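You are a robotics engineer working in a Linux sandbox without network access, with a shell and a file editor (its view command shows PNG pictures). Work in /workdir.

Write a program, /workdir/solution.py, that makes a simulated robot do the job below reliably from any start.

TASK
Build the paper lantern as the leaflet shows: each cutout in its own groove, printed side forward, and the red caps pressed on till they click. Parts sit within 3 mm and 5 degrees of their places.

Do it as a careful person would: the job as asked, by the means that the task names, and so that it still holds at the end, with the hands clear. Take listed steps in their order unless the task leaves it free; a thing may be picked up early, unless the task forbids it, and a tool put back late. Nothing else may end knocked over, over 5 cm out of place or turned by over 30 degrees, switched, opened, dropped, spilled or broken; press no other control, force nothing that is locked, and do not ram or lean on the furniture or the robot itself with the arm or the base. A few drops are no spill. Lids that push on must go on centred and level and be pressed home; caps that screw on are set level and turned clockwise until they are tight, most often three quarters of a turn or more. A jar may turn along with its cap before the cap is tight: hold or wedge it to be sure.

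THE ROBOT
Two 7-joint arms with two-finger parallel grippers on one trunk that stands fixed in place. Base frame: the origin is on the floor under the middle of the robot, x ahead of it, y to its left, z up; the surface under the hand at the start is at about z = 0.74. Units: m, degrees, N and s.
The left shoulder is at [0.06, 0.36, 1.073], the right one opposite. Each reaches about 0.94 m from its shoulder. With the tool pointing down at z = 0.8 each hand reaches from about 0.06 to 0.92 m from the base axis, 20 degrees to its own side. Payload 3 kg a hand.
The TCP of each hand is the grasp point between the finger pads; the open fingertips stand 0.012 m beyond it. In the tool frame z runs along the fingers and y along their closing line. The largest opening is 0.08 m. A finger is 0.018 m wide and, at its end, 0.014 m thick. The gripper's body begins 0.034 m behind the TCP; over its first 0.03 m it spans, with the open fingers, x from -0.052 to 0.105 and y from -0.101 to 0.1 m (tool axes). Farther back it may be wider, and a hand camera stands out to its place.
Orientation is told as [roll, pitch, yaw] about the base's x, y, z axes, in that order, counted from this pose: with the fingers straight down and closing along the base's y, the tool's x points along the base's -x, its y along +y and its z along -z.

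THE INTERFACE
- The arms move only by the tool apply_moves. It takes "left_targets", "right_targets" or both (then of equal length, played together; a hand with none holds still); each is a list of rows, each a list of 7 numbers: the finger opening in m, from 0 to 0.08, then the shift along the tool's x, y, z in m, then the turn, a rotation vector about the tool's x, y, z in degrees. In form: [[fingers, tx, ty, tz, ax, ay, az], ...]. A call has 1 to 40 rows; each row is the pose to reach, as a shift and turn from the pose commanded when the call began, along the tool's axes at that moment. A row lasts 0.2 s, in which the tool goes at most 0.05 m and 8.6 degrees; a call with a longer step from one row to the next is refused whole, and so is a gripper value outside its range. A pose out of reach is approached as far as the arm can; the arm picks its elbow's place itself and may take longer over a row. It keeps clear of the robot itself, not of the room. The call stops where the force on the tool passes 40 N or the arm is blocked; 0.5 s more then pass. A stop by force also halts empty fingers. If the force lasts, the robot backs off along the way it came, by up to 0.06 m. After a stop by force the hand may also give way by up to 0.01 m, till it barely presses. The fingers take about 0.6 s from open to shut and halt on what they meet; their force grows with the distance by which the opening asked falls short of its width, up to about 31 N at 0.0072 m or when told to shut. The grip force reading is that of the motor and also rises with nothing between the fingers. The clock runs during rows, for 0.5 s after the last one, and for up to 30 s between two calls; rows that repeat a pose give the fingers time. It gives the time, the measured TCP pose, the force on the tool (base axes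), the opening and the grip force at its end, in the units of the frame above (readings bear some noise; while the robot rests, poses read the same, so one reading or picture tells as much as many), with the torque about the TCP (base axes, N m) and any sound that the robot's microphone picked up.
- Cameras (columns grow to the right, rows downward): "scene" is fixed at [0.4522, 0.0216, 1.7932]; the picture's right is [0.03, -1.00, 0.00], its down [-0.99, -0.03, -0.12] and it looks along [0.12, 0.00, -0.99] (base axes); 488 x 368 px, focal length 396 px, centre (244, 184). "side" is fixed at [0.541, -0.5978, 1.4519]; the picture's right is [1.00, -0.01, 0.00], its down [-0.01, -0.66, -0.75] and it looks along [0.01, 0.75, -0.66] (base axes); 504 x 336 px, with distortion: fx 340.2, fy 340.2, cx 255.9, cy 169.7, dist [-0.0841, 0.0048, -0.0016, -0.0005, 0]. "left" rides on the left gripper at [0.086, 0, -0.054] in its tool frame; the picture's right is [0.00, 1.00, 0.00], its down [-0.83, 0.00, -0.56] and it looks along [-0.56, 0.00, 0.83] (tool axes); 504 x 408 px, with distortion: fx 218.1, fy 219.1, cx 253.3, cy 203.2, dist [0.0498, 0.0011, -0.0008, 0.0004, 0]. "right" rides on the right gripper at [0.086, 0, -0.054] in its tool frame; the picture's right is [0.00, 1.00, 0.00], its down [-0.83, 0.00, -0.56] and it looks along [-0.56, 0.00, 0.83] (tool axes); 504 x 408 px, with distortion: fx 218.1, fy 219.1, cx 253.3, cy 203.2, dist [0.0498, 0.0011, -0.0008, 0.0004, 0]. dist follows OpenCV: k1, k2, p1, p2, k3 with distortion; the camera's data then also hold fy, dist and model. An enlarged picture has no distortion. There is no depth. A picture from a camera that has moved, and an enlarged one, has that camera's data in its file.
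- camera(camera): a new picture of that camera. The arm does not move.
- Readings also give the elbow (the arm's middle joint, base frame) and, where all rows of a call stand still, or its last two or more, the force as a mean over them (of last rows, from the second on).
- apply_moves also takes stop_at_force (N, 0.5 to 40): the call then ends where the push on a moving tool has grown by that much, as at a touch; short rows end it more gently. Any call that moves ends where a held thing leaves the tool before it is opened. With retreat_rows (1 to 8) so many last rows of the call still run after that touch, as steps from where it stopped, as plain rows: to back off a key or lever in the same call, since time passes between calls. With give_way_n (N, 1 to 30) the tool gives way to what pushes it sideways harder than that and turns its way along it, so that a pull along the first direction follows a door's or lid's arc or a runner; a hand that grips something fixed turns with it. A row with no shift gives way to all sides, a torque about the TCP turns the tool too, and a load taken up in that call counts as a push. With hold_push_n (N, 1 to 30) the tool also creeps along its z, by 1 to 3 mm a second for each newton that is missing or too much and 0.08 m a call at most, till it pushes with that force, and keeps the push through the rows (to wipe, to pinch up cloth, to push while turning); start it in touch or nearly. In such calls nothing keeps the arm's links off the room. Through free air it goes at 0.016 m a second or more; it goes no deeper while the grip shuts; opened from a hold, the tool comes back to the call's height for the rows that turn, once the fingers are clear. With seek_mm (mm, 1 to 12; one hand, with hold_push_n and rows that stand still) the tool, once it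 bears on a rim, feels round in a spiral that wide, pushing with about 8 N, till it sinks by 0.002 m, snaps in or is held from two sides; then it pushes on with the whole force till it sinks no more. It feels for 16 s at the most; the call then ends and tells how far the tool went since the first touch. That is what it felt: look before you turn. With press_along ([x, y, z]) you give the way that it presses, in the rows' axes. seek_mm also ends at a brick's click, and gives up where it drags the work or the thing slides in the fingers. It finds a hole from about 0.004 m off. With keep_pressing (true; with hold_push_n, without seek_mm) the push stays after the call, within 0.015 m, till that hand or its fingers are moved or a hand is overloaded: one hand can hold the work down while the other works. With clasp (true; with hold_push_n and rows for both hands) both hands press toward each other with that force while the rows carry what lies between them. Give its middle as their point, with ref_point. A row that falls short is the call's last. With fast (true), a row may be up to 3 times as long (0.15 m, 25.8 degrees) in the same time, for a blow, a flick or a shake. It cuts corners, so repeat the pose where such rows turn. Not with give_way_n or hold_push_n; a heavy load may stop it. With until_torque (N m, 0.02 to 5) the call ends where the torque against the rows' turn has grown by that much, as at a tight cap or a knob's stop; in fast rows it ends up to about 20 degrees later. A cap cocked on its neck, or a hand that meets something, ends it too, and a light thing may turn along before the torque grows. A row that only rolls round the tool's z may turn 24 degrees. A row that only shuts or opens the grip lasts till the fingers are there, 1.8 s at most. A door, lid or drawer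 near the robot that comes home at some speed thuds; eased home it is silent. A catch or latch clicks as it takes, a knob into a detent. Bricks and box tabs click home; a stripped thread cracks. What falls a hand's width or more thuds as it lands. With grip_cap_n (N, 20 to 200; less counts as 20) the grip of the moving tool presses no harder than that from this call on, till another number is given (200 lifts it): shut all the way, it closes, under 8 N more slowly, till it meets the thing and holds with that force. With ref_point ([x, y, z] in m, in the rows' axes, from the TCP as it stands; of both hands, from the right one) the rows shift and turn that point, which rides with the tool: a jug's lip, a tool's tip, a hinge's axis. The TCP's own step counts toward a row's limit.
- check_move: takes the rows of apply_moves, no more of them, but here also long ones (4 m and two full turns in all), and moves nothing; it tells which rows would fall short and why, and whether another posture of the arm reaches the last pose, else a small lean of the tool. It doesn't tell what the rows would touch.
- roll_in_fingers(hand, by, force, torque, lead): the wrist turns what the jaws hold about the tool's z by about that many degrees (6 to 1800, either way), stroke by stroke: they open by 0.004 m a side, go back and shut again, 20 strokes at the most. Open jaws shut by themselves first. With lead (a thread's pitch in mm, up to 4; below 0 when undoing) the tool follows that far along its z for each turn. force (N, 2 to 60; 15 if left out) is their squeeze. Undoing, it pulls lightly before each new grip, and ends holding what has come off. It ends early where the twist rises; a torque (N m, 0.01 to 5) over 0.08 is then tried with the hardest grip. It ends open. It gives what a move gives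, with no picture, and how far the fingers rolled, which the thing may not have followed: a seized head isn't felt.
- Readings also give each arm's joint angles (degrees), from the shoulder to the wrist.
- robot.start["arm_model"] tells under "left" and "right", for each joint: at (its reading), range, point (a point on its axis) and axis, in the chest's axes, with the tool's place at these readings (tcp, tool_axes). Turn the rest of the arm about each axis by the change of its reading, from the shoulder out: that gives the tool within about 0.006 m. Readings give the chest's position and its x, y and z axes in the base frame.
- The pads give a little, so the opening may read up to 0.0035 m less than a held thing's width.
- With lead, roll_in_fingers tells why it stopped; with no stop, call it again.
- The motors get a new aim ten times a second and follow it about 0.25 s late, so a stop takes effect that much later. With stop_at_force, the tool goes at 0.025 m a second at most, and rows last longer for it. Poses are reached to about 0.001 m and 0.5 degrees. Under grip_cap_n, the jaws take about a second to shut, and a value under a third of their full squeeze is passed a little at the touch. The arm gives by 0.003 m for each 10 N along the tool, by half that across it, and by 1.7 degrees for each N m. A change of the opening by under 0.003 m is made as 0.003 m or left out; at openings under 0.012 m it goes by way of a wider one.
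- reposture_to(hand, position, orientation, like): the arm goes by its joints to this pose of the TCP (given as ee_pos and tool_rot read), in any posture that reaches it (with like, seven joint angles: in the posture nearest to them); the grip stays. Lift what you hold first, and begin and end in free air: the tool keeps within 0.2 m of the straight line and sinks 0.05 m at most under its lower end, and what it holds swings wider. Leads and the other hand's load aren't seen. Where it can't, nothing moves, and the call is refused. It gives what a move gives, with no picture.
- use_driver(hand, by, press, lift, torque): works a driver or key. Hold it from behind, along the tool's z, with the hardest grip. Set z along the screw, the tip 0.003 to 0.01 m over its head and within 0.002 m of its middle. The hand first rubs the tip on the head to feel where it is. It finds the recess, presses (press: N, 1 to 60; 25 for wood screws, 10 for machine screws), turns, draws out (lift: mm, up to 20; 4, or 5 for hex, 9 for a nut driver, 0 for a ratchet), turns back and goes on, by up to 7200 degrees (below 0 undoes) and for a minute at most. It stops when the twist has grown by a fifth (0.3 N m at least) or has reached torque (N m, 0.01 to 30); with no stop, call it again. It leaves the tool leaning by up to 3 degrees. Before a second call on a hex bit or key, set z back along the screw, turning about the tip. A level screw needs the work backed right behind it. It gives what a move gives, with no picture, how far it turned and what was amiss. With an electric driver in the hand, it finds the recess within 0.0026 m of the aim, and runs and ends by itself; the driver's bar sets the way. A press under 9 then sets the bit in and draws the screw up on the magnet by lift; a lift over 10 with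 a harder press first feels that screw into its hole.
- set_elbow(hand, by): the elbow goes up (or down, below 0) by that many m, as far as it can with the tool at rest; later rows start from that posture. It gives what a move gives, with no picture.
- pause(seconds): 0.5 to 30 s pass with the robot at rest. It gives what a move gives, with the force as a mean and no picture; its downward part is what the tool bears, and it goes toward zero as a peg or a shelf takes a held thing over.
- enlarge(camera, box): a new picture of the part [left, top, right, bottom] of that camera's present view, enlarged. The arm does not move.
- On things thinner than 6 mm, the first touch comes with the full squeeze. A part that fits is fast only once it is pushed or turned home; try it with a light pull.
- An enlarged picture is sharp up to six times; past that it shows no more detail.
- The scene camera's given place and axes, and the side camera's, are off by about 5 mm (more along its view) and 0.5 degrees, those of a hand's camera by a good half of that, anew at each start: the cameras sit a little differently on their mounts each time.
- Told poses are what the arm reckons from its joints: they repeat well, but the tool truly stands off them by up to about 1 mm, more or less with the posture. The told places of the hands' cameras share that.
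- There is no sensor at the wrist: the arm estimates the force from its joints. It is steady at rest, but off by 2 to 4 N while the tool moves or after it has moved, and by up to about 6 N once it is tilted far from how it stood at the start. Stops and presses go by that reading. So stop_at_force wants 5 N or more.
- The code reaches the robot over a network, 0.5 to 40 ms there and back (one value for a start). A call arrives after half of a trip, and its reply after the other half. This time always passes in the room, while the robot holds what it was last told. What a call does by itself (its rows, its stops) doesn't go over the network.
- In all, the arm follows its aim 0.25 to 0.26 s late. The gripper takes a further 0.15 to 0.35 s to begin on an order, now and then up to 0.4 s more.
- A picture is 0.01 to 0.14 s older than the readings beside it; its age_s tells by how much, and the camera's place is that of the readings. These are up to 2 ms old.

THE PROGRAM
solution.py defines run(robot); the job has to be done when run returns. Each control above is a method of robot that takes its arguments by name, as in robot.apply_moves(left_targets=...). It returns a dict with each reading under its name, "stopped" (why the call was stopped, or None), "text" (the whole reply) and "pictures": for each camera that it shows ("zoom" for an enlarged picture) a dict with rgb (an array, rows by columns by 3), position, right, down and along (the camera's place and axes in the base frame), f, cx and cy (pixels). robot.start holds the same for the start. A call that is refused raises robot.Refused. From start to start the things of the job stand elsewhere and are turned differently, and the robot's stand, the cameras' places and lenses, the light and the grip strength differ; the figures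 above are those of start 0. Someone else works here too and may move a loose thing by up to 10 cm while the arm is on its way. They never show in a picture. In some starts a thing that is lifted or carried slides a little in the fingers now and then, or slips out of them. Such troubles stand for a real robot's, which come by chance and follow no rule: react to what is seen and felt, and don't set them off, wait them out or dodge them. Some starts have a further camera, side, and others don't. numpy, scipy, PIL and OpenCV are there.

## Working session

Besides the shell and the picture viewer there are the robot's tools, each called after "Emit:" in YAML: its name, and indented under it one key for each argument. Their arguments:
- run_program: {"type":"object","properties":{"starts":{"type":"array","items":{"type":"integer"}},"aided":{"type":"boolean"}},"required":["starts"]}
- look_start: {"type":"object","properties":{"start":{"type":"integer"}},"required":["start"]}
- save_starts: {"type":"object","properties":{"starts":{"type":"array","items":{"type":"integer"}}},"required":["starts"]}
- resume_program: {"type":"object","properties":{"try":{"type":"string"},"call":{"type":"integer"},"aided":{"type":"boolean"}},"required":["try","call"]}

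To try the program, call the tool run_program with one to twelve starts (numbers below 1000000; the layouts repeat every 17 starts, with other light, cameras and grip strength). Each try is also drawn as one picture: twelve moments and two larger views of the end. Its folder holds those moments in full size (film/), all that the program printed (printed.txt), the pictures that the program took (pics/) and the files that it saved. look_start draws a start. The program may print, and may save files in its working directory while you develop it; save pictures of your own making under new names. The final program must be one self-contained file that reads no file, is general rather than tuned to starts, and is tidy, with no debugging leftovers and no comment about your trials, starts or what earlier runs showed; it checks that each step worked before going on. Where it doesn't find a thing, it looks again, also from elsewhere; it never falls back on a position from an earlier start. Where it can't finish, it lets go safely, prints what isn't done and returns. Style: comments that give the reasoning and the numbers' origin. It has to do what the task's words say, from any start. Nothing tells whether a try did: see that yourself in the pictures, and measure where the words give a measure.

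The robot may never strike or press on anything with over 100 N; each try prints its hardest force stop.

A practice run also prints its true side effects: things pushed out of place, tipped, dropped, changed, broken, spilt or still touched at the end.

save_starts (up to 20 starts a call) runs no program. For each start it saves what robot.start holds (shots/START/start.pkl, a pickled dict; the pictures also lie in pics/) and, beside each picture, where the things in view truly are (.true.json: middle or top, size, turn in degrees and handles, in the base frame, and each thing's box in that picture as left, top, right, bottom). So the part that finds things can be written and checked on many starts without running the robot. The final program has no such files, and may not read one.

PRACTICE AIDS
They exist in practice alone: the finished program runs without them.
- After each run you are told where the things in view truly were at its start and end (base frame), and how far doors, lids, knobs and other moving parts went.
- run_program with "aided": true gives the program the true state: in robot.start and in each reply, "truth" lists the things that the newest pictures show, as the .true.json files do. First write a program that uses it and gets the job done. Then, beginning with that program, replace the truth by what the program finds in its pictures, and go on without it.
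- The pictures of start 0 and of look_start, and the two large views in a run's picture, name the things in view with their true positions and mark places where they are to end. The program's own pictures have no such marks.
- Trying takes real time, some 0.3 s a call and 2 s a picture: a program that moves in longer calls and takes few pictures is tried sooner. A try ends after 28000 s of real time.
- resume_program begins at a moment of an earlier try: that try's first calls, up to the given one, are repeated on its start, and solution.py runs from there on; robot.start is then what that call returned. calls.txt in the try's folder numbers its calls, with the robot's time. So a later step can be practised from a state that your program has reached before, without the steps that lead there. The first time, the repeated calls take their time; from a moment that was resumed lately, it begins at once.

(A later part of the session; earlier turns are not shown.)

```bash
cd /workdir; cat src/58_planner.py src/60_builder.py
```

```text
# ----------------------------------------------------------------------------------------------
# Choosing the hand and the grip
# ----------------------------------------------------------------------------------------------

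# grasp: the tool's pose in the part's axes; width: mm between the pads; odd: the part has to be taken anew.
Plan = collections.namedtuple("Plan", "part hand grasp width odd")
CROWDING = {0: np.inf, 2: 8.0, 4: 4.0, 8: 1.0, 14: 0.0}    # cost of each margin (mm)
APPROACH = (0, 0.02, 0.04)    # the hand comes along its fingers; 40 mm back, they are clear of the part
MEETING = np.array([0.45, 0.0, 1.1])    # where the hands meet: midway between the arms, well above all


def opening_for(part, width):
    """How far the fingers open (m) to take a part where it is so wide (mm). A card's window leaves less room."""
    return (width + (part.kind.room if width == part.kind.width else 12)) * MM


def letting_go(kind, held):
    """How far above its seat a part is let go. The fingers don't fit between the cards, so a
    card slides the last bit of its groove, from where the fingertips are 1.5 mm above them."""
    if kind is not CARDS:
        return 0.0
    tips = apply(inverse(held), np.array([[-9, 0, FINGERTIP], [9, 0, FINGERTIP]]) * MM)
    return (CARD_HEIGHT + 1.5) * MM - tips[:, 2].min()


def cheapest(hand, options, room, backs=(0,), limit=np.inf):
    """Of (cost, tool's pose, opening, choice), the best (cost, choice) with strain and crowding added."""
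    best = (limit, None)
    for cost, T, opening, choice in sorted(options, key=lambda option: option[0]):
        if cost >= best[0]:
            break
        cost += hand.strain(T)
        if cost < best[0]:
            cost += max(CROWDING[room.clearance(hand, backed(T, back), opening)] for back in backs)
        if cost < best[0]:
            best = (cost, choice)
    return best if best[1] is not None else (np.inf, None)


class Planner:
    def __init__(self, bench):
        self.bench = bench

    def best_seat(self, hand, kind, held, seats, room, limit=np.inf):
        options = []
        for seat in seats:
            T = self.bench.frame.T @ seat @ inverse(held)
            cost = hand.strain(shifted(T, UP * (kind.entry + 14) * MM))
            options.append((cost, shifted(T, UP * letting_go(kind, held)), (kind.width + 9) * MM, seat))
        return cheapest(hand, options, room, limit=limit)

    def plan(self, parts, seats):
        """The easiest way to take one of these parts: such that it can go straight to one of these seats, else at all."""
        plan = self.direct(parts, seats) or self.odd(parts, seats)
        if not plan:
            raise Trouble(f"neither hand can get hold of the {parts[0].name}")
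        return plan

    def direct(self, parts, seats):
        least, best = np.inf, None
        for part in parts:
            kind, room, opening = part.kind, self.bench.room(part), opening_for(part, part.kind.width)
            for (grip, cost), hand in itertools.product(sorted(kind.grips, key=lambda g: g[1]), self.bench.hands):
                cost += gap(hand.T, part.T)[0]
                options = [(c, part.T @ turned @ grip, opening, turned @ grip) for turned, c in kind.turns]
                taking, grasp = cheapest(hand, options, room, APPROACH, least - cost)
                if grasp is not None:
                    setting, seat = self.best_seat(hand, kind, inverse(grip), seats, room, least - cost - taking)
                    if seat is not None:
                        least, best = cost + taking + setting, Plan(part, hand, grasp, kind.width, False)
        return best

    def odd(self, parts, seats):
        options = []
        for part, hand in itertools.product(parts, self.bench.hands):
            room = self.bench.room(part)
            # The fingers point down or level, and steeply if they can.
            grips = [(cost + 3 * (1 + (part.T @ G)[2, 2]), part.T @ G, opening_for(part, width), Plan(part, hand, G, width, True))
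                     for G, cost, width in part.odd_grips() if (part.T @ G)[2, 2] < 0.1]
            while (found := cheapest(hand, grips, room, APPROACH))[1]:
                if part.kind is not CARDS or self.meeting(hand, inverse(found[1].grasp), seats):
                    options.append(found)
                    break
                grips = [grip for grip in grips if grip[3] is not found[1]]
        return min(options, key=lambda option: option[0])[1] if options else None

    def meeting(self, giver, held, seats):
        """How the other hand can take a card out of this one such that it can set it in:
        the giver's pose and the other's grip, or None."""
        taker, room, least, best = self.bench.other(giver), self.bench.room(), np.inf, None
        for grip, cost in sorted(CARDS.grips, key=lambda g: g[1]):
            beside = held @ grip    # the taker in the giver's axes
            if cost > least or not 50 < angle_between(beside[:3, 2], UP) < 170:
                continue
            skin = apply(beside, hand_skin(11)[::4])
            apart = min(gripper_shape(16).outside(skin).min(), HAND_REST.outside(skin).min()) / MM
            if apart < 12:
                continue
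            cost += 0.2 * max(0, 30 - apart) + self.best_seat(taker, CARDS, inverse(grip), seats, room)[0]
            # The two tools make a V, each coming from its own side. It may lean toward the robot and be turned.
            middle, across = unit(UP + beside[:3, 2]), unit(UP - beside[:3, 2])
            axes = np.column_stack([middle, across, np.cross(middle, across)])
            for lean, spin in itertools.product((0, 30, 60), (0, -30, 30)):
                R = turn((0, 90 - lean, 0)) @ turn((spin + 90 + 90 * giver.sign, 0, 0)) @ axes.T
                T = pose(MEETING - R @ beside[:3, 3] / 2, R)
                total = cost + (lean + abs(spin)) / 60 + giver.strain(T) + taker.strain(T @ beside)
                if total < least and total + max(taker.strain(V) for V in card_viewpoints(T, held, grip)) < np.inf:
                    least, best = total, (T, grip)
        return best

    def standing_place(self, hand):
        """The tool's pose that sets its part down on a free spot, as nearly upright as the hand can."""
        bench, part, room = self.bench, hand.held, self.bench.room()
        radius = np.linalg.norm(part.shape.bounds[0, :2]) + 0.04    # room for open fingers all round
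        disc = np.array([(x, y, 0) for x in spread(1, 0.1) for y in spread(1, 0.1) if np.hypot(x, y) <= 1]) * radius
        # On the mat or just in front of it: other people's things stand further out.
        mat = apply(bench.mat.T, MAT.bounds)
        spots = [np.array([x, y, 0]) for x in np.arange(mat[:, 0].min() - 0.1, 0.72, 0.02)
                 for y in np.arange(mat[:, 1].min() + 0.04, mat[:, 1].max() - 0.04, 0.02)]
        spots = [p + UP * room.heights(p[None]) for p in spots if np.ptp(room.heights(p + disc)) == 0]
        spots = sorted((p for p in spots if p[2] < ON_MAT + MM), key=lambda p: np.linalg.norm(p - (0.52, 0.2 * hand.sign, 0)))
        options = []
        for tilt, yaw in itertools.product(spread(60, 10), range(0, 360, 20)):
            R = turn((0, 0, yaw)) @ turn(tilt * part.T[1, :3]) @ inverse(part.T)[:3, :3]    # tilted about the closing line
            points = apply(pose(rotation=R) @ part.T, part.shape.skin)
            options += [(0.3 * abs(tilt) + i / 5, T := pose(spot - (*points.mean(0)[:2], points[:, 2].min()), R),
                         opening_for(part, part.kind.width), T) for i, spot in enumerate(spots[:30:3])]
        return cheapest(hand, options, room, APPROACH)[1]

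    def way_out(self, hand):
        """The direction in which to draw a card that lay anyhow: it may be wedged, or hooked on a pin."""
        room, normal = self.bench.room(), (hand.T @ hand.held.T)[:3, 1]
        points = apply(hand.T, np.vstack([apply(hand.held.T, hand.held.patches()[0]), hand_skin(1)[::8]]))
        ways = [UP, unit(UP - 0.95 * normal * normal[2]), unit(UP + normal * np.sign(normal[2]))]
        return min(ways, key=lambda way: sum(np.sum((p := points + d * way)[:, 2] < room.heights(p) - 2 * MM)
                                             for d in np.arange(0.005, 0.06, 0.005)))


def card_viewpoints(T, held, grip):
    """From where the taker looks at a card in the giver's hand (at T): aslant from the side away from it, then edge-on."""
    grasp = T @ held @ grip
    away = np.sign(grasp[:3, 1] @ T[:3, 2]) or 1
    return [backed(grasp @ pose(rotation=turn((35 * away, 0, 0))), 0.17), backed(grasp, 0.1)]

# ----------------------------------------------------------------------------------------------
# Building
# ----------------------------------------------------------------------------------------------

ALIGNED = 0.6    # degrees. Any turn of the tool misses by about 0.3, so a smaller error is only made up for by a shift


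def in_frame(x, y, z, yaws):
    return [upright(x * MM, y * MM, z * MM, yaw) for yaw in yaws]


def between_pads(part, held):
    """The pads turn a part square to them and bring it to the middle."""
    axis = held[:3, 1] if part.kind is CARDS else held[:3, 2]
    squared = (0, np.sign(axis[1]), 0) if part.kind is CARDS else axis * (1, 0, 1)
    held = pose(rotation=swing(axis, unit(squared))) @ held
    return shifted(held, (0, -held[1, 3], 0))


class Builder:
    def __init__(self, robot):
        self.bench = Bench(robot)
        self.finder, self.planner = Finder(self.bench), Planner(self.bench)

    # -- Taking a part

    def take(self, plan):
        bench, part, hand = self.bench, plan.part, plan.hand
        corners = apply(part.T, part.shape.bounds)
        astray = part.kind is CARDS and not part.stand    # edge-on it would tell less than the search has
        bench.rise(hand)
        hand.opening = opening_for(part, plan.width)
        bench.travel(hand, shifted(backed(part.T @ plan.grasp, APPROACH[-1]), UP * 0.05))
        views = [] if astray else [hand.look(corners)]
        for body in filter(None, (part.stand, part)):
            if views and not bench.refit(views, body, 6):
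                raise Trouble(f"the {body.name} isn't where it was", body)
        if not hand.move(backed(part.T @ plan.grasp, APPROACH[-1]), rest=2, stop_at_force=TOUCH):
            raise Trouble(f"something is in the way above the {part.name}", part)
        if views:
            views.append(hand.look(corners))
            if not (bench.refit(views[-1:], part, enough=0.55) and bench.refit(views, part)):
                raise Trouble(f"the {part.name} isn't where it was", part.stand or part)
        self.close_on(plan)
        part.rested_at = hand.T @ part.T
        if astray:
            hand.move(shifted(hand.T, 0.06 * self.planner.way_out(hand)), step=0.005, give_way_n=TOUCH)
        bench.rise(hand)

    def close_on(self, plan):
        """Go the last bit along the fingers and shut them on the part."""
        part, hand, grasp = plan.part, plan.hand, plan.part.T @ plan.grasp
        arrived = hand.move(backed(grasp, 0.025))
        if plan.width != part.kind.width:
            # Across a bar: till it lies on the middle of the pads, or the fingertips touch what it lies on.
            # They mustn't bear on that while they shut, for they would jam.
            if not hand.move(backed(grasp, -7 * MM), step=0.002, stop_at_force=5):
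                hand.move(backed(hand.T, 0.4 * MM), rest=1)
            arrived = (inverse(grasp) @ hand.T)[2, 3] > -3 * MM
        else:
            arrived = arrived and hand.move(grasp, rest=2, stop_at_force=TOUCH)
        if arrived:
            hand.set_opening(0.0)
        # The pads give by up to 3.5 mm. On nothing they read 0.2 to 0.9 mm.
        if not arrived or not plan.width - 4 < hand.width / MM < plan.width + 2.5:
            hand.set_opening(opening_for(part, plan.width))
            hand.move(backed(grasp, APPROACH[-1]), step=0.01)
            raise Trouble(f"the fingers {'missed' if arrived else 'met something at'} the {part.name}", part)
        held = inverse(hand.reading()) @ part.T
        part.loosen(part.kind.slack, between_pads(part, held) if plan.width == part.kind.width else held)
        part.hand, part.stand, part.seat, part.shown, part.odd_grip = hand, None, None, False, plan.odd
        hand.held, hand.held_width = part, hand.width

    # -- Taking it anew, if it can't be set in as it is held

    def stand_up(self, hand):
        """Set the held part down on a free spot."""
        part, T = hand.held, self.planner.standing_place(hand)
        if T is None:
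            raise Trouble(f"there is no free spot for the {part.name}")
        self.bench.travel(hand, T)
        hand.move(shifted(T, UP * 0.02))
        hand.move(shifted(T, UP * -3 * MM), step=0.005, stop_at_force=TOUCH)
        hand.forget_load()
        hand.set_opening(opening_for(part, part.kind.width))
        hand.move(backed(hand.T, APPROACH[-1]), step=0.01)
        return part

    def hand_over(self, giver, seats):
        """Pass a card to the other hand, which takes it by its top bar."""
        bench, card, taker = self.bench, giver.held, self.bench.other(giver)
        for _ in range(3):
            meeting = self.planner.meeting(giver, card.T, seats)
            if not meeting:
                raise Trouble(f"the {taker.side} hand can't take the {card.name} over")
            T, grip = meeting
            bench.travel(giver, T)
            expected = giver.T @ card.T
            corners, views = apply(expected, 1.4 * CARD.bounds - 0.4 * CARD.bounds.mean(0)), []
            taker.opening = WIDE_OPEN
            for viewpoint in card_viewpoints(giver.T, card.T, grip):
                bench.travel(taker, viewpoint, alone=False)
                views.append(taker.look(corners))
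            views.append(giver.look(corners))
            views[-1].blockers = []
            twin = Body(CARD, expected, name=card.name)
            card.T = expected
            seen = self.finder.pin_down(views, card, twin, giver.bodies() + bench.bodies())
            card.T = inverse(giver.reading()) @ (twin.T if seen else expected)
            distance, angle = gap(twin.T @ grip, expected @ grip)
            if seen and distance < 0.025 and angle < 15:
                break
            self.step_back(taker)
        else:
            raise Trouble(f"the {card.name} can't be made out in the fingers")
        taker.opening = opening_for(card, CARDS.width)
        held, card.T = card.T, twin.T
        try:
            taker.move(backed(twin.T @ grip, APPROACH[-1]), rest=2)
            self.close_on(Plan(card, taker, grip, CARDS.width, False))
        except Trouble as trouble:
            card.T = held
            self.step_back(taker)
            raise Trouble(str(trouble))
        giver.held = None
        giver.set_opening(giver.held_width + 12 * MM)
        self.step_back(giver)
        return taker

    def step_back(self, hand):
        """Out from the meeting of the hands, and so far to the side that it can swing freely."""
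        clear = backed(hand.T, 0.07)
        hand.move(clear, shifted(clear, (0, 0.12 * hand.sign, 0)), step=0.02)
        self.bench.park(hand)

    # -- Watching the part in the fingers. It can only slide between the pads: along x, along z and about y

    def measure_load(self, hand, view):
        """Check the held part against its pose at the grasp (`prior`), and search for it if it has slid."""
        part = hand.held
        view.blockers.remove(part)
        # The depth of a small thing shows poorly in one picture, so the grasp's pose counts for much.
        twin = Body(joined([(part.shape, part.prior)]), np.eye(4), (0.7, 0.4, 0.4, 0.5, 1, 0.5), hand, part.name)
        fit([view], [twin], reaches=(1.2, 0.8, 0.4))
        if twin.support < 0.7:
            for reach, step, blur in ((12, 1.5, 0.9), (1.5, 0.5, 0.3)):
                moves = grid_moves(spread(reach / 2, step), z=spread(reach, step), about_y=spread(2 * reach, 2 * step))
                snap([view], twin, moves, blur)
            fit([view], [twin.loosen((2, 0.4, 2, 0.5, 4, 0.5))], reaches=(1.5, 1, 0.6, 0.4))
            if twin.support < 0.6:
                raise Trouble(f"the {part.name} can't be made out in the fingers")
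            part.loosen(part.slack, twin.T @ part.prior)
        else:
            part.T = twin.T @ part.prior

    def card_in_place(self, hand, view):
        """The hand's camera sees its card edge-on: all that tells is where the near end's two corners are."""
        card = hand.held
        view.blockers.remove(card)
        x = np.sign((inverse(card.T) @ MOUNT)[0, 3]) * CARD_HALF
        lines = [((x, y - 0.2, z), (x, y + 0.2, z)) for y in (-0.4, 0, 0.4) for z in (0, CARD_HEIGHT)]
        corners = Body(Shape(lines=lines), card.prior, (0.6, 0.01, 0.6, 0.01, 0.2, 0.01), hand, "corners")
        # Black out all of another hue than the card's end, so that edges behind it don't pass for its corners.
        own = sample(view.smooth, view.project(apply(view.place(corners), [(x * MM, 0, CARD_HEIGHT / 2 * MM)]))[0])
        unlike = np.linalg.norm((tint(view.smooth) - tint(own))[..., :2], axis=2, keepdims=True)
        view.smooth *= np.clip(2 - unlike / 3, 0, 1)
        fit([view], [corners], reaches=(1.5, 0.8))
        card.T = corners.T
        return corners.support > 0.8

    def show_card(self, hand):
        """Hold the card before the other hand's camera, which sees its face and so how it has slid."""
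        bench, card = self.bench, hand.held
        other = bench.other(hand)
        other.opening = WIDE_OPEN
        bench.travel(hand, pose((0.42, 0.06 * hand.sign, 1.08), FINGERS_DOWN))
        bench.travel(other, eye_pose(np.array([0.42, 0.30 * other.sign, 1.17]), -90 * other.sign, -20), alone=False)
        twin = Body(joined([(CARD, card.T)]), hand.reading(), name=card.name)
        view = other.look(apply(twin.T, twin.shape.bounds), margin=25)
        holder = hand.bodies()
        for reach, step, blur in ((16, 2, 1.5), (2, 0.5, 0.5)):
            snap([view], twin, grid_moves(spread(reach / 2, step), z=spread(reach, step),
                                          about_y=spread(1.25 * reach, step)), blur, holder)
        fit([view], [twin.loosen((3, 0.7, 3, 0.2, 2, 0.2))], holder, (2, 1, 0.6))
        if twin.support < 0.6:
            raise Trouble(f"the {card.name} can't be made out in the fingers")
        card.loosen(card.slack, between_pads(card, inverse(hand.reading()) @ twin.T @ card.T))

    # -- Setting it in

    def sight(self, hand, seat, reach=0.0):
        """Measure the frame and the held part in the same pictures, so that the camera's errors cancel."""
        bench, part, frame = self.bench, hand.held, self.bench.frame
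        load = apply(hand.T @ part.T, part.shape.bounds)
        views = [hand.look(np.vstack([load, apply(frame.T, FRAME.bounds)]))]
        if part.kind is CARDS:
            end = np.sign((inverse(part.T) @ MOUNT)[0, 3])
            near = np.array([[end * CARD_HALF, 0, 0], [end * CARD_HALF, 0, CARD_HEIGHT]]) * MM
            views.append(hand.look(apply(hand.T @ part.T, near), 25))
        else:
            views.append(hand.look(np.vstack([load, apply(frame.T @ seat, part.shape.bounds)]), 25))
        self.locate_frame(views, reach)
        if part.kind is not CARDS:
            self.measure_load(hand, views[-1])
        elif not self.card_in_place(hand, views[-1]) and not part.shown:
            before = part.prior
            self.show_card(hand)
            # If it hasn't slid, its corners just don't show against what lies behind them.
            distance, angle = gap(before, part.prior)
            if distance < 2 * MM and angle < 0.7:
                part.loosen(part.slack, before).shown = True
            return False
        return True

    def locate_frame(self, views, reach):
        bench = self.bench
        if not bench.refit(views, bench.frame, reach, FLAT, 0.55):
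            raise Trouble("the frame isn't where it was", bench.frame)

    def above(self, hand, seat, height, aside=0.0):
        """The tool's pose that holds its part so many mm over the seat, and aside along the cards."""
        place, held = self.bench.frame.T @ pose((aside * MM, 0, height * MM)) @ seat, hand.held.T
        if gap(hand.T @ held, place)[1] > ALIGNED:
            return place @ inverse(held)
        return shifted(hand.T, place[:3, 3] - (hand.T @ held)[:3, 3])

    def aim(self, hand, seats):
        """Bring the held part to 6 mm over the place where it enters the frame, and say which seat that is."""
        bench, part = self.bench, hand.held
        seat, far, height = None, True, part.kind.entry + 6
        for _ in range(10):
            if far:
                seat = self.planner.best_seat(hand, part.kind, part.T, seats, bench.room())[1]
                if seat is None:
                    part.odd_grip = True
                    raise Trouble(f"the {hand.side} hand can't bring the {part.name} to its place")
                bench.travel(hand, self.above(hand, seat, height))
            elif not hand.move(self.above(hand, seat, height), rest=2, stop_at_force=TOUCH):
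                raise Trouble(f"something is in the way above the {part.name}'s place")
            far = not self.sight(hand, seat, 6 * far)
            distance, angle = gap(hand.T, self.above(hand, seat, height))
            if not far and distance < 1.5 * MM and angle < ALIGNED:
                return seat
        raise Trouble(f"the {part.name} can't be lined up")

    def set_in(self, hand, seats, aside):
        """Lower the held part onto its seat and let go."""
        bench, part, kind = self.bench, hand.held, hand.held.kind
        seat = self.aim(hand, seats)
        end = letting_go(kind, part.T) / MM
        hand.move(self.above(hand, seat, kind.entry + 5, aside), rest=1)
        # All but the cards go on till they touch down. A cap rubs on its pin, so it may push harder.
        hand.clicks = 0
        hand.move(self.above(hand, seat, end - 3 * (kind is not CARDS), aside), step=0.005,
                  stop_at_force=2 * TOUCH if kind is CAPS else TOUCH)
        short = (inverse(bench.frame.T @ seat) @ hand.reading() @ part.T)[2, 3] / MM - end
        if short > (5 if kind is CAPS else 2.5):
            part.shown = False    # the knock may have turned it in the fingers
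            hand.move(shifted(hand.T, UP * (kind.entry + 6 - end - short) * MM), step=0.01)
            raise Trouble(f"the {part.name} caught {short:.0f} mm short of its seat")
        if kind is CAPS and not hand.clicks:
            hand.move(hand.T, rest=8, hold_push_n=25)
        hand.forget_load()
        part.seat, part.T, part.clicked = seat, bench.frame.T @ seat, hand.clicks > 0
        hand.set_opening(max(kind.width + 9, 14) * MM)
        return part

    # -- Checking, and pressing home what isn't

    def seated(self, part):
        """Look whether a part that was let go sits at its place: aslant across the cards, so that its height shows."""
        bench, frame = self.bench, self.bench.frame
        close = bench.look_at(part, 25, heading(frame.T) + np.array([60, 90, 120, 240, 270, 300]), distance=0.25)
        hand = next(h for h in bench.hands if h.mount is close.mount)
        self.locate_frame([close, hand.look(apply(frame.T, FRAME.bounds))], 3)
        place = frame.T @ part.seat
        part.loosen(part.kind.slack, place)
        found = bench.refit([close], part, 0, enough=0.6)
        seen, part.T = part.T, place
        return found and gap(seen, place)[0] < 3 * MM and angle_between(seen[:3, 2], place[:3, 2]) < 4

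    def press(self, part, force):
        """Push on the top of a part in the frame with shut fingertips."""
        bench = self.bench
        top = bench.frame.T @ part.seat @ pose((0, 0, part.shape.bounds[:, 2].max() + FINGERTIP * MM))
        poses = [top @ tool_at(0, 0, spin, 0) for spin in range(0, 360, 30)]
        _, hand, T = min(((h.strain(T) + gap(h.T, T)[0], h, T) for h in bench.hands for T in poses), key=lambda o: o[0])
        bench.rise(hand)
        hand.opening, hand.clicks = 0.0, 0
        bench.travel(hand, shifted(T, UP * 0.03))
        hand.move(shifted(T, UP * -2 * MM), step=0.005, stop_at_force=TOUCH)
        hand.move(hand.T, rest=10, hold_push_n=force)
        part.clicked |= hand.clicks > 0
        hand.move(shifted(hand.T, UP * 0.04))

    def confirm(self, part):
        """Make sure of a part that has been set in. If it isn't there after all, it counts as lost."""
        if part.kind is CAPS and not part.clicked:
            self.press(part, 30)
        if not self.seated(part):
            if part.kind is not TEALIGHTS:    # whose top is its flame
                self.press(part, 10)
            if not self.seated(part):
                raise Trouble(f"the {part.name} doesn't sit in its place", part)
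        if part.kind is CAPS and not part.clicked:
            raise Trouble("the cap didn't click")

    # -- The leaflet's steps

    def find_again(self, body, seats):
        """Look for a thing that was dropped or moved. A part may even have fallen into its place."""
        if not isinstance(body, Part):
            return self.finder.follow(body)
        frame, body.seat = self.bench.frame, None
        self.finder.search(body, [body.rested_at, *(frame.T @ seat for seat in seats[::9])])
        for seat in seats:
            off = inverse(frame.T @ seat) @ body.T
            if np.hypot(*off[:2, 3]) < 3 * MM and off[2, 3] < body.kind.entry / 2 * MM and np.linalg.norm(rotvec(off)) < 7:
                body.seat = seat

    def bring(self, name, seats, aside):
        """Go on with whatever it takes next to get a part of this name into one of the seats."""
        bench = self.bench
        hand = next((h for h in bench.hands if h.held), None)
        if not hand:
            plan = self.planner.plan([p for p in bench.parts if p.name == name and p.seat is None], seats)
            self.take(plan)
            hand = plan.hand
        if hand.held.odd_grip and hand.held.kind is CARDS:
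            hand = self.hand_over(hand, seats)
        elif hand.held.odd_grip:
            raise Trouble(f"the {name} had to be set down to be taken anew", self.stand_up(hand))
        return self.set_in(hand, seats, aside)

    def install(self, name, seats):
        """Bring one part of this name to one of those seats that are free. After a trouble, go on from what is left."""
        taken = [p.seat for p in self.bench.parts if p.name == name and p.seat is not None]
        seats = [s for s in seats if all(gap(s, other)[0] > 0.01 for other in taken)]
        part = lost = None
        # A card has 0.9 mm to spare at each end. If it keeps catching, later attempts aim beside the middle.
        for aside in (0, 0, 0, 0, 0.7, -0.7, 0, 1.4, -1.4, 0):
            try:
                if lost:
                    self.find_again(lost, seats)
                    part, lost = lost if isinstance(lost, Part) else part, None
                if not part or part.seat is None:
                    part = self.bring(name, seats, aside)
                return self.confirm(part)
            except Trouble as trouble:
                print(f"A setback: {trouble}.")
                lost = trouble.lost or lost
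        raise Trouble(f"the {name} couldn't be built in")

    def build(self):
        around = range(0, 360, 10)
        rings = [T for s in (-1, 1) for T in in_frame(s * RING_X, RING_Y, FLOOR, around)]
        pins = [T for s in (-1, 1) for T in in_frame(s * PIN_X, 0, WALL_TOP + ROOF_PLATE, around)]
        grooves = [(name, in_frame(0, (3 - i) * GROOVE_PITCH, FLOOR, [0])) for i, name in enumerate(CARD_ORDER)]
        steps = [("tealight", rings)] * 2 + grooves + [("roof", in_frame(0, 0, WALL_TOP, (0, 180)))] + [("cap", pins)] * 2
        try:
            self.finder.survey()
            while steps:
                self.install(*steps[0])
                del steps[0]
            print("The lantern is built.")
        except Trouble as trouble:
            print(f"Stopping, since {trouble}. Not in place: {', '.join(name for name, _ in steps)}.")
        for hand in sorted(self.bench.hands, key=lambda h: not h.held):
            try:
                self.withdraw(hand)
            except Trouble as trouble:
                print(f"The {hand.side} hand isn't clear, since {trouble}.")

    def withdraw(self, hand):
        """Put back what the hand still holds, and park it."""
        if hand.held:
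            back = hand.held.rested_at @ inverse(hand.held.T)
            self.bench.travel(hand, back)
            hand.move(back, step=0.01, stop_at_force=TOUCH)
            hand.forget_load()
            hand.set_opening(hand.held_width + 12 * MM)
        self.bench.park(hand)


def run(robot):
    Builder(robot).build()
```

```bash
cd /workdir; cat src/47_colour.py src/50_bench.py
```

```text
# ----------------------------------------------------------------------------------------------
# Finding a part by its colour, however it lies
# ----------------------------------------------------------------------------------------------

TABLE_TOP = Body(Shape([box(-2000, 3000, -3000, 3000, -50, 0)]), pose((0, 0, TABLE)))


def shares(rgb):
    """The shares of red and green in a colour."""
    return rgb[..., :2] / rgb.sum(-1, keepdims=True)


def tint(rgb):
    """Those shares and the log of the brightness, each in units of how much it varies with light and camera."""
    rgb = np.asarray(rgb, np.float32) + 1
    return np.concatenate([shares(rgb) / np.float32([0.02, 0.015]), np.log(rgb.sum(-1, keepdims=True)) / 0.5], -1)


def colour_in(view, body):
    """A body's usual colour in a picture that shows it freely."""
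    points = apply(body.T, body.shape.skin[::3])
    return np.median(sample(view.smooth, view.project(points[view.visible(points, [body], -0.1 * MM)])[0]), 0)


class Clue:
    """Where a picture (at half its size) has a part's colour rather than that of the known body that
    belongs there: 1 if so, 0 where it can't tell, else only -0.3, so that thin bars survive blurring."""

    def __init__(self, view, colour, bodies):
        self.view, self.blurred = view, {}
        pixels = np.stack(np.meshgrid(*(np.arange(0, n, 2) for n in view.size)), -1)
        size, pixels = pixels.shape[:2], pixels.reshape(-1, 2)
        ends = apply(view.camera, 2 * np.c_[(pixels - view.centre) / view.f, np.ones(len(pixels))])    # 2 m deep
        depths = {}
        for body in [TABLE_TOP, *bodies, *view.blockers]:
            into = inverse(view.place(body))
            way = body.shape.entry(apply(into, view.camera[:3, 3]), apply(into, ends), 0.5 * MM)
            depths[body] = 2 * way.reshape(size)
        solid = [body for body in depths if body.shape is not CARD]
        self.depth = np.min([depths[body] for body in solid], 0)
        seen, own = tint(view.smooth[::2, ::2]), tint(colour)
        away = np.linalg.norm(seen - own, axis=2)
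        # Strong colours vary more. Where the known body looks like the part, the picture tells nothing.
        usual = 2 * (3 + 0.25 * np.linalg.norm((own - tint((1, 1, 1)))[:2])) - away
        telling = np.ones(size)
        for body, depth in depths.items():
            shows = (depth <= self.depth) & (depth < 2)
            if not shows.any():
                continue
            near = ndimage.binary_dilation(shows, iterations=2)
            typical = np.median(seen[shows], 0) if body.colour is None else tint(body.colour)
            unusual = np.linalg.norm(seen - typical, axis=2)
            if body.shape is CARD:    # it may hide the part, or show it through its window
                telling[near & (unusual < away)] = 0
            else:
                usual[near] = np.minimum(usual, unusual)[near]
                telling[near] = np.clip(telling[near], 0, max(0, np.linalg.norm(typical - own) / 2 - 0.3))
        self.likeness = (np.clip((usual - away) / 2, -0.3, 1) * telling).astype(np.float32)

    def coverage(self, poses, points, normals, blur):
        """The likeness, blurred over so many mm, summed over the silhouette of these points at each pose."""
        view = self.view
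        local = (inverse(view.camera) @ poses)[:, :3].astype(np.float32)
        x, y, z = placed = np.moveaxis(local[..., :3] @ points.T + local[..., 3:], 1, 0)
        facing = -np.sum(placed * np.moveaxis(local[..., :3] @ normals.T, 1, 0), 0)
        z = np.maximum(z, 0.01)
        sigma = np.clip(round(blur * MM * view.f / np.median(z[:, 0])) / 2, 0.3, 30)
        if (sigma, blur) not in self.blurred:
            softened = cv2.GaussianBlur(self.likeness, (0, 0), sigma)
            self.blurred[sigma, blur] = np.dstack([softened, self.depth + (4 + blur) * MM]).astype(np.float32)
        column, row = ((v / z * view.f + float(c)) / 2 for v, c in zip((x, y), view.centre))
        likeness, limit = cv2.split(cv2.remap(self.blurred[sigma, blur], column, row, cv2.INTER_LINEAR))
        # A patch's area in the picture; held in check close to the camera, where few points would count for all.
        return np.mean(likeness * (z < limit) * np.maximum(facing, 0) / np.maximum(z, 0.2) ** 3, 1)

    def guesses(self, points, count, rng):
        """Random poses with one of these points behind a pixel of the colour, mostly low over what is known there."""
        weight = np.maximum(cv2.blur(self.likeness, (2, 2)), 0).ravel().astype(float) ** 3 + 1e-9
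        row, column = np.unravel_index(rng.choice(len(weight), count, p=weight / weight.sum()), self.likeness.shape)
        rays = np.c_[(2 * np.c_[column, row] - self.view.centre) / self.view.f, np.ones(count)]
        depth = self.depth[row, column] - np.ptp(points, axis=0).max() * rng.random(count) ** 2
        poses = turns_about(Rotation.random(count, rng), np.zeros(3))
        poses[:, :3, 3] = apply(self.view.camera, rays * depth[:, None])
        poses[:, :3, 3] -= np.einsum("nij,nj->ni", poses[:, :3, :3], rng.choice(points, count))
        return poses


def hunt(views, part, bodies, likely=()):
    """The poses at which a part best explains its colour in the views, best first and one for each place.

    Many guesses each keep the best of 16 random changes, in ever smaller steps and ever sharper pictures."""
    clues, rng = [Clue(view, part.colour, bodies) for view in views], np.random.default_rng(0)
    points, normals = np.float32(part.patches())
    middle, size = part.shape.bounds.mean(0), np.ptp(points, axis=0).max()
    angles = list(itertools.product(range(0, 360, 45), (0, 180)))
    flips = turns_about(Rotation.from_euler("yz", angles, degrees=True), middle)

    def merit(poses, fineness):
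        some = rng.permutation(len(points))[:16 * fineness]
        return sum(clue.coverage(poses, points[some], normals[some], size / MM / fineness / 2) for clue in clues)

    def best_of(poses, fineness, count):
        """No place gets more than a third of them, so that a patch of like colour can't take all."""
        poses = poses[np.argsort(-merit(poses, fineness))][:20 * count]
        centres = poses[:, :3, :3] @ middle + poses[:, :3, 3]
        better_nearby = np.tril(np.linalg.norm(centres - centres[:, None], axis=2) < size / 2, -1).sum(1)
        return poses[better_nearby < count / 3][:count]

    best = np.vstack([clue.guesses(points, 2000, rng) for clue in clues])
    for fineness, count, flipped in ((8, 240, 0), (16, 90, 6), (16, 45, 4), (32, 30, 2), (64, 12, 0), (128, 6, 0)):
        best = best_of(best, fineness, count)
        # The place is often right before the turn is, so the best ones also go on turned over and round.
        best = np.vstack([best, *(T @ flips[1:] for T in best[:flipped]), np.reshape(likely, (-1, 4, 4))])
        for _ in range(12):
            steps = rng.normal(size=(16 * len(best), 6)) * rng.random((16 * len(best), 1)) / fineness
            steps[::16] = 0
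            changes = turns_about(Rotation.from_rotvec(3 * steps[:, 3:]), rng.choice(points, len(steps)))
            changes[:, :3, 3] += size * steps[:, :3]
            tries = np.repeat(best, 16, axis=0) @ changes
            best = tries[16 * np.arange(len(best)) + merit(tries, fineness).reshape(-1, 16).argmax(1)]
    best = best_of(best, 128, 3)
    if part.name == "diffuser":    # it looks the same whichever way it is flipped: take the way nearest to its last
        best = [min(T @ flips[[0, 1, 8, 9]], key=lambda flipped: gap(flipped, part.T)[1]) for T in best]
    return best

# ----------------------------------------------------------------------------------------------
# What stands where, and moving the hands safely above it
# ----------------------------------------------------------------------------------------------

ON_MAT = TABLE + MAT_HEIGHT * MM
SAFE_HEIGHT = ON_MAT + (WALL_TOP + 30 + 15) * MM    # 15 mm over the finished lantern's knob
FLAT = (4, 4, 1.5, 0.3, 0.3, 2)    # slack of a thing that stands level
POSTURE = (0.3, 0.3, 0.3, 0.05, 0.05, 0.05)    # slack of a told pose of the tool
TOUCH = 8.0    # N; the force reading drifts by up to 6


class OutOfView(Trouble):
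    pass


def eye_pose(eye, yaw, pitch=0.0):
    """The tool's pose that puts its camera at `eye`; at pitch 0 that looks 34 degrees ahead of straight down."""
    R = turn((0, 0, yaw)) @ turn((0, pitch, 0)) @ FINGERS_DOWN
    return pose(eye - R @ MOUNT[:3, 3], R)


class Bench:
    def __init__(self, robot):
        self.hands = self.left, self.right = [Hand(robot, side) for side in ("left", "right")]
        self.mat = self.frame = self.keep_out = None
        self.stands, self.parts = [], []

    def other(self, hand):
        return self.left if hand is self.right else self.right

    def bodies(self, *without):
        """All that is known to stand on the table."""
        known = [self.mat, self.keep_out, self.frame, *self.stands, *self.parts]
        return [b for b in known if b and not b.hand and b not in without]

    def room(self, *without):
        return Room(self.bodies(*without), TABLE)

    def riders(self, body):
        """The parts that sit in the frame, or in a stand."""
        return [p for p in self.parts if not p.hand and (p.stand is body or body is self.frame and p.seat is not None)]

    def raised(self, hand, T, spare=0.0):
        """The pose, lifted till the hand and its load pass over everything."""
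        points = hand_skin(round(WIDE_OPEN / 2 / MM))
        if hand.held:
            points = np.vstack([points, apply(hand.held.T, hand.held.shape.bounds)])
        height = max([SAFE_HEIGHT] + [apply(p.T, p.shape.bounds)[:, 2].max() + 15 * MM for p in self.parts if not p.hand])
        return shifted(T, UP * max(0.0, height + spare - apply(T, points)[:, 2].min()))

    def rise(self, hand, spare=0.0):
        top = self.raised(hand, hand.T, spare)
        if gap(hand.T, top)[0] > 2 * MM and not hand.move(top, step=0.025) and hand.reply["stopped"]:
            raise Trouble(f"the {hand.side} hand was stopped on its way up")

    def travel(self, hand, goal, alone=True):
        """Up, and over to above the goal. The other hand first gets out of the way."""
        if alone:
            self.park(self.other(hand))
        if hand.wound_up:
            self.park(hand)
        self.rise(hand)
        way = [self.raised(hand, T) for T in hand.line(hand.T, self.raised(hand, goal))]
        if not hand.move(*way, rest=2) and hand.reply["stopped"]:
            raise Trouble(f"the {hand.side} hand was stopped on its way")

    def park(self, hand):
        """High up in front of its own shoulder. Going by the joints brings the elbow back to the top;
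        the tool may sink by 50 mm on such a way."""
        home = pose(hand.shoulder + (0.29, 0.05 * hand.sign, 0.03), FINGERS_DOWN)
        if gap(hand.T, home)[0] > 0.02 or hand.wound_up:
            self.rise(hand, 0.05)
            if not hand.reposture(home, like=(0, -50, 0, 155, 0, 75, 0)):
                hand.move(home)

    def look_at(self, body, slant=20, yaws=range(-80, 81, 20), hands=None, distance=0.28, through=None):
        """A close picture of a body, `slant` degrees off straight down, from where it shows best."""
        corners = apply(body.T, body.shape.bounds)
        samples = apply(body.T, body.shape.skin[::max(1, len(body.shape.skin) // 40)]) + 2 * MM * UP
        options = []
        for hand, yaw in itertools.product(hands or [h for h in self.hands if not h.held], yaws):
            eye = corners.mean(0) + turn((0, 0, yaw)) @ turn((0, -slant, 0)) @ UP * distance
            T = hand.within_reach(self.raised(hand, eye_pose(eye, yaw)), 5 * MM)
            seen_from = (T @ MOUNT)[:3, 3]
            hidden = np.zeros(len(samples), bool)
            for other in self.bodies(through or body, self.mat, *self.riders(through or body)):
                into = inverse(other.T)
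                hidden |= other.shape.hides(apply(into, seen_from), apply(into, samples), 2 * MM)
            cost = hand.strain(T) + 30 * hidden.mean() + 100 * np.linalg.norm(seen_from - eye)
            options.append((cost + 3 * gap(hand.T, T)[0], hand, T))
        cost, hand, T = min(options, key=lambda option: option[0])
        if cost == np.inf:
            raise OutOfView(f"no camera gets a view of the {body.name}")
        self.travel(hand, T)
        return hand.look(corners, margin=14)

    def look_around(self, part, place, distance):
        """Pictures from three sides of the place (a Body) where a part may lie."""
        views = []
        for yaws in ((-30, -10, 10, 30), (-110, -90, -70, -50), (50, 70, 90, 110)):
            with contextlib.suppress(OutOfView):
                views.append(self.look_at(place, 28, yaws, distance=distance, through=part))
        return views

    def floor_under(self, T):
        on_mat = self.mat and MAT.outside(apply(inverse(self.mat.T), [*T[:2, 3], TABLE + MM])) < 0
        return ON_MAT if on_mat else TABLE

    def put(self, body, T):
        """Note a new pose of a body. What sits in it goes along."""
        for part in self.riders(body):
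            part.T = T @ inverse(body.T) @ part.T
        body.T = T

    def refit(self, views, body, reach=0.0, slack=None, enough=0.65):
        """Correct a standing body's pose from pictures, searching `reach` mm around; True if it is there."""
        roof = [p for p in self.riders(body) if p.kind is ROOFS]
        others, twin = self.bodies(body, *roof), Body(ROOFED_FRAME if roof else body.shape, body.T, name=body.name)
        if getattr(body, "stand", None):
            # Seen edge-on, a card is a few thin lines. Its slot holds the foot, so only its lean is open.
            twin.T, slack, reaches = body.stand.T @ body.slot, (2, 0.4, 1, 1.5, 0.3, 0.4), (1, 0.6, 0.4)
            snap(views[-1:], twin, grid_moves(spread(4, 1), about_x=spread(4, 0.25)), 0.3, others)
        else:
            turns = np.abs(body.shape.bounds[:, :2]).max() > 0.05    # the small parts are round
            coarse, fine = spread(reach, 1.5), spread(1.5, 0.5)
            snap(views[-1:], twin, grid_moves(coarse, coarse, about_z=spread(reach / 4 * turns, 1)), 0.9, others)
            snap(views[-1:], twin, grid_moves(fine, fine, about_z=spread(0.8 * turns, 0.4)), 0.3, others)
            reaches = (1, 0.6, 0.4) if body.shape is CARD else (2.5, 1.5, 0.8, 0.4)
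        # The last picture counts as it is told; those from other postures may be off by a little.
        apart = [v.carrier.loosen(POSTURE) for v in views if gap(v.carrier.T, views[-1].carrier.T)[0] > 5 * MM]
        if twin.loosen(slack or body.slack).slack is FLAT:
            twin.prior = upright(*twin.T[:2, 3], ON_MAT, heading(twin.T))
        fit(views, [twin], others, reaches, apart)
        found = twin.support > enough and twin.seen >= 12
        if found:
            self.put(body, twin.T)
        return found
```

```bash
cd /workdir; cat src/55_finder.py
```

```text
# ----------------------------------------------------------------------------------------------
# Finding the things
# ----------------------------------------------------------------------------------------------

# Shares of red and green in each card's colour.
CARD_COLOURS = {"diffuser": (0.36, 0.34), "star": (0.52, 0.39), "mountain": (0.19, 0.34), "forest": (0.14, 0.46),
                "village": (0.69, 0.19), "fir": (0.24, 0.48), "gate": (0.50, 0.34)}
# Camera places (hand, x, y) that cover the arms' reach; the later ones look behind tall things.
STATIONS = (("right", 0.58, -0.33), ("left", 0.58, 0.36), ("right", 0.55, -0.05), ("left", 0.62, 0.10),
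            ("right", 0.66, -0.45), ("left", 0.66, 0.50), ("right", 0.40, -0.20), ("left", 0.40, 0.25))


class Finder:
    def __init__(self, bench):
        self.bench = bench

    def overviews(self):
        """Views from high above: from three stations first, then from one more each time."""
        views = []
        for side, x, y in STATIONS:
            hand = getattr(self.bench, side)
            self.bench.travel(hand, eye_pose(np.array([x, y, TABLE + 0.45]), 0, 17))
            views.append(hand.look())
            if len(views) >= 3:
                yield views

    def survey(self):
        """Find all that isn't known, looking from further stations while something is missing."""
        bench = self.bench
        for views in self.overviews():
            if not bench.frame:
                self.find_frame(PlanView(views))
                if not bench.frame:
                    continue
                self.calibrate()
            plan = PlanView(views)
            if not bench.mat:
                self.find_mat(plan)
            self.find_stands(plan)
            self.find_loose(plan)
            if not self.missing():
                return
        raise Trouble("not found: " + ", ".join(self.missing()))

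    def missing(self):
        names = [b.name for b in self.bench.parts] + [b.name for b in (self.bench.frame, self.bench.mat) if b]
        wanted = ("frame", "mat", "roof", "tealight", "tealight", "cap", "cap", *CARD_ORDER)
        return list((collections.Counter(wanted) - collections.Counter(names)).elements())

    def frame_in(self, view, T):
        """The frame as one picture has it, near this pose. The camera may be 10 mm off where it is told to sit."""
        frame = Body(FRAME, T, name="frame")
        snap([view], frame, grid_moves(spread(16, 2), spread(16, 2), spread(8, 4), about_z=spread(3, 3)), 1.2)
        snap([view], frame, grid_moves(spread(3, 1), spread(3, 1), spread(4, 2), about_z=spread(2, 1)), 0.5)
        frame.outlines = fit([view], [frame.loosen((6, 6, 5, 1, 1, 3))], reaches=(2.5, 1.5, 0.8, 0.4))
        return frame

    def find_frame(self, plan):
        for T in plan.search(FRAME, ON_MAT, range(0, 360, 4), 3):
            view = self.bench.look_at(Body(FRAME, T, name="frame"), distance=0.32)
            frame = self.frame_in(view, T)
            if frame.support > 0.65:
                self.bench.frame, frame.colour = frame, colour_in(view, frame)
                return

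    def calibrate(self):
        """Find how the cameras truly sit on the hands: so that the frame stands in one place
        from whichever side it is seen, and the fingers where they are."""
        bench, frame = self.bench, self.bench.frame
        marks = Body(finger_marks(WIDE_OPEN / 2 / MM), np.eye(4), hand=True)
        seen_at = {}
        for hand in sorted(bench.hands, key=lambda h: gap(h.T, frame.T)[0]):
            own = Body(FRAME, upright(*frame.T[:2, 3], ON_MAT, heading(frame.T)), (9, 9, 2, 0.4, 0.4, 3))
            toward = frame.T[:3, 3] - hand.shoulder
            yaws = np.degrees(np.arctan2(toward[1], toward[0])) + np.array([0, -80, 80])
            views = [bench.look_at(frame, 25, yaw + spread(10, 10), [hand], 0.30) for yaw in yaws]
            fingers = hand.look(apply(hand.T, marks.shape.bounds))
            fingers.blockers = []
            free = [hand.mount] + [v.carrier.loosen(POSTURE) for v in views]
            for _ in range(3):    # a picture that misled in one round is set right by the better camera of the next
                outlines = [self.frame_in(view, own.T).outlines[0] for view in views]
                for outline in outlines:
                    outline.body = own
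                for reach in (30, 15, 8, 4, 2):
                    solve(outlines, [own, *free], reach * MM)
                fit([*views, fingers], [own, marks], reaches=(3, 2, 1, 0.5), also_free=free)
                if own.support > 0.85 and marks.support > 0.6:
                    break
            seen_at[hand] = own.T
        # Each arm stands off its told poses by its own millimetre or so. Let them meet in the middle.
        middle = np.mean([T[:3, 3] for T in seen_at.values()], 0)
        for hand, T in seen_at.items():
            hand.base = pose(middle - T[:3, 3])
            frame.loosen(FLAT, hand.base @ T)

    def find_mat(self, plan):
        bench = self.bench
        mat = Body(MAT, plan.search(MAT, TABLE, np.arange(0, 180, 1.5), 1)[0], (8, 8, 1, 0.1, 0.1, 2), name="mat")
        fit(plan.views, [mat], bench.bodies(), (6, 3, 2))
        if mat.support > 0.5:
            # The leaflet stands 25 mm behind the mat and leans back by 20 degrees. Keep out of all that strip.
            away = upright(*mat.T[:3, 3], heading(mat.T) + 180 * (mat.T[0, 1] < 0))
            steps = [box(-500, 500, 180 + 0.36 * z, 400, 0, z + 10, False) for z in range(0, 260, 10)]
            bench.mat, bench.keep_out = mat, Body(Shape(steps), away)
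            bench.keep_out.colour = (170, 162, 150)    # white paper, as the hands' cameras show it

    def find_stands(self, plan):
        bench = self.bench
        if len(bench.stands) == 2:
            return
        loaded = {n: joined([(STANDS[n], np.eye(4))] + [(CARD, T) for T in slot_places(n)]) for n in STANDS}
        tried = [s.T for s in bench.stands]
        for T in plan.search(loaded[3], ON_MAT, range(0, 180, 3), 40):
            if len(bench.stands) == 2 or len(tried) == 5:
                break
            if any(gap(T, other)[0] < 0.12 for other in tried) or not self.is_free(T):
                continue
            tried.append(T)
            T = T @ upright(0, 0, 0, 180 * (T[0, 1] < 0))    # its y away from the robot
            view = bench.look_at(Body(loaded[4], T, name="stand"), 38, [heading(T) + 90])
            for count in (4, 3):    # three slots would fit a part of four
                if self.read_stand(view, Body(loaded[count], T), count):
                    break
        if len(bench.stands) == 2:
            cards = [p for p in bench.parts if p.kind is CARDS]
            distances = np.linalg.norm([[shares(c.colour) - CARD_COLOURS[n] for n in CARD_ORDER] for c in cards], axis=2)
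            for i, j in zip(*linear_sum_assignment(distances ** 2)):
                cards[i].name = CARD_ORDER[j]

    def read_stand(self, view, whole, count):
        """Fit a stand and its cards, and note each card's colour and printed side."""
        bench = self.bench
        for _ in range(2):
            snap([view], whole, grid_moves(spread(8, 2), spread(64, 2), about_z=spread(1.5, 1.5)), 1.2, bench.bodies())
        stand = Body(STANDS[count], whole.T, FLAT, name="stand")
        cards = [Part(CARDS, whole.T @ T, "card") for T in slot_places(count)]
        for card in cards:
            snap([view], card, grid_moves(about_x=spread(4, 0.4)), 0.5, [stand, *cards])
            card.loosen((3, 1.5, 1, 3, 0.3, 1)).stand = stand
        fit([view], [stand, *cards], bench.bodies(), (3, 2, 1, 0.5))
        if min(b.support for b in [stand, *cards]) < 0.7:
            return False
        x, z = np.meshgrid(np.arange(-70, 70, 0.3), np.arange(CARD_HEIGHT - 7.5, CARD_HEIGHT - 1.5, 0.3))
        for card in cards:
            bar = sample(view.smooth, view.project(apply(card.T, np.dstack([x, 0 * x - 1, z]) * MM))[0])
            card.colour, light = np.median(bar, (0, 1)), bar.mean(2)
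            # The print's snow stands out of the top bar by 14 % or more, the grain of a blank face by 3 %.
            card.blank = np.percentile(light - ndimage.median_filter(light, 15), 99.5) < 0.06 * light.mean()
        # The diffuser is blank on both sides. It counts as facing like the others.
        for card in cards:
            if np.linalg.norm(shares(card.colour) - CARD_COLOURS["diffuser"]) < 0.07:
                card.blank = np.mean([other.blank for other in cards if other is not card]) > 0.5
        for card, slot in zip(cards, slot_places(count)):
            card.slot = slot @ upright(0, 0, 0, 180 * card.blank)
            card.loosen(CARDS.slack, card.T @ upright(0, 0, 0, 180 * card.blank))
        stand.colour = colour_in(view, stand)
        bench.stands.append(stand)
        bench.parts += cards
        return True

    def search(self, part, likely):
        """Find a part that was dropped or moved, however it lies: near its last place, else anywhere.
        Till then it keeps its last pose, so that the hands stay as high as it can stand."""
        bench, others = self.bench, self.bench.bodies(part)
        spot = pose((*apply(part.T, part.shape.bounds).mean(0)[:2], ON_MAT))
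        nearby = bench.look_around(part, Body(Shape([box(-120, 120, -120, 120, 0, 80)]), spot, name=part.name), 0.38)
        for views in itertools.chain([nearby] * bool(nearby), self.overviews()):
            for T in hunt(views, part, others, likely)[:1 if views is nearby else 2]:
                twin = Body(part.shape, T, name=part.name)
                if not 0.2 < T[0, 3] < 0.95 or not TABLE - 0.01 < apply(T, part.shape.bounds).mean(0)[2] < TABLE + 0.25:
                    continue
                close = bench.look_around(part, twin, 0.3)
                if close and self.pin_down(close, part, twin, others, likely):
                    # Nothing lies in the table or the mat, whatever the pictures make of it.
                    points = apply(twin.T, part.shape.skin)
                    sunk = np.median(np.sort(points[:, 2] - bench.room(*bench.bodies(bench.mat)).heights(points))[:9])
                    part.loosen(part.kind.slack, shifted(twin.T, UP * np.clip(-sunk, 0, 2 * MM))).stand = None
                    return
        raise Trouble(f"the {part.name} can't be found")

    def pin_down(self, views, part, twin, others, likely=()):
        """Bring the twin to the part's pose in close views: by its colour, then by its edges. False if it isn't there."""
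        twin.loosen((4, 4, 4, 4, 4, 4), hunt(views, part, others, [twin.T, *likely])[0])
        fit(views, [twin], [b for b in others if b.shape is not CARD], (4, 2, 1, 0.6))
        return twin.support > 0.55 and twin.seen >= 40

    def follow(self, body):
        """Find the frame or a stand, with what sits in it, near where it was."""
        bench, was = self.bench, body.T
        whole = joined([(b.shape, inverse(was) @ b.T) for b in [body, *bench.riders(body)]])
        for views in self.overviews():
            places = PlanView(views).search(whole, ON_MAT, heading(was) + spread(60, 3), 30)
            for T in [T for T in places if gap(T, was)[0] < 0.16][:3]:
                bench.put(body, T)
                view = bench.look_at(Body(whole, T, name=body.name), 30, distance=0.32, through=body)
                twin = Body(whole, T)
                moves = grid_moves(spread(14, 2), spread(14, 2), about_z=spread(3, 1.5))
                snap([view], twin, moves, 1.2, bench.bodies(body, *bench.riders(body)))
                bench.put(body, twin.T)
                if bench.refit([view], body, 3, FLAT):
                    return
            bench.put(body, was)
        raise Trouble(f"the {body.name} can't be found")

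    def is_free(self, T):
        """Whether no known thing, bar the mat, stands at this place."""
        return self.bench.room().margin(np.array([[*T[:2, 3], ON_MAT + 3 * MM]]), False) > 0

    def red_spots(self, plan):
        """Places of red spots of a cap's size, the reddest first."""
        spots = []
        for view in plan.views:
            image, covered = plan.redrawn(view, ON_MAT + 8 * MM)
            r, g, b = np.moveaxis(image, -1, 0)
            redness = (r - 2 * g + b) / (r + 10) * (r > b) * covered    # 0.7 for a cap, about 0 for wood
            count, _, stats, centres = cv2.connectedComponentsWithStats((redness > 0.3).astype(np.uint8))
            for area, centre in zip(stats[1:, cv2.CC_STAT_AREA] * (plan.CELL / MM) ** 2, centres[1:, ::-1]):
                top = np.r_[plan.CORNER + centre * plan.CELL, ON_MAT + 8 * MM]
                if 60 < area < 700 and view.visible(top[None], self.bench.bodies(self.bench.mat))[0]:
                    spots.append((abs(area - 330), upright(*top)))
        return [T for _, T in sorted(spots, key=lambda spot: spot[0])]

    def find_loose(self, plan):
        """The roof, tealights and caps. Each candidate has to bear a close look."""
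        bench = self.bench
        for kind, name in ((ROOFS, "roof"), (TEALIGHTS, "tealight"), (CAPS, "cap")):
            if name not in self.missing():
                continue
            if kind is CAPS:
                places = self.red_spots(plan)
            elif kind is ROOFS:
                places = plan.search(ROOF, ON_MAT - 3 * MM, range(0, 180, 4), 12)
            else:
                places = plan.search(Shape(lines=circle(0, 0, 20, 18.5)), ON_MAT - 3 * MM, [0], 12)
            tried = []
            for T in places:
                if name not in self.missing() or len(tried) == 4:
                    break
                if self.is_free(T) and all(gap(T, other)[0] > 0.015 for other in tried):
                    tried.append(T)
                    part = Part(kind, upright(*T[:2, 3], bench.floor_under(T), heading(T)), name)
                    if self.examine(part):
                        bench.parts.append(part)

    def examine(self, part):
        """Look closely at a loose part from two sides. It may lie aslant on the mat's edge."""
        bench = self.bench
        slack = {ROOFS: (4, 4, 4, 4, 4, 2), TEALIGHTS: (4, 4, 4, 15, 15, 0.01), CAPS: (4, 4, 4, 3, 3, 0.01)}[part.kind]
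        first = bench.look_at(part, 20, distance=0.24)
        if part.kind is not CAPS:
            tilts = spread(4, 2) if part.kind is ROOFS else spread(24, 8)
            moves = grid_moves(spread(10, 2), spread(10, 2), spread(4, 4), about_x=tilts, about_y=tilts)
            snap([first], part, moves, 1.5, bench.bodies())
        if not bench.refit([first], part, 10, slack):
            return False
        yaw = heading(first.carrier.T @ pose(rotation=FINGERS_DOWN))
        second = bench.look_at(part, 25, [yaw + a for a in (-120, -90, -60, 60, 90, 120)], distance=0.24)
        fit([first, second], [part.loosen(slack)], bench.bodies(), (5, 4))
        found = bench.refit([first, second], part, 0, slack)
        part.loosen(part.kind.slack).colour = colour_in(first, part)
        return found
```

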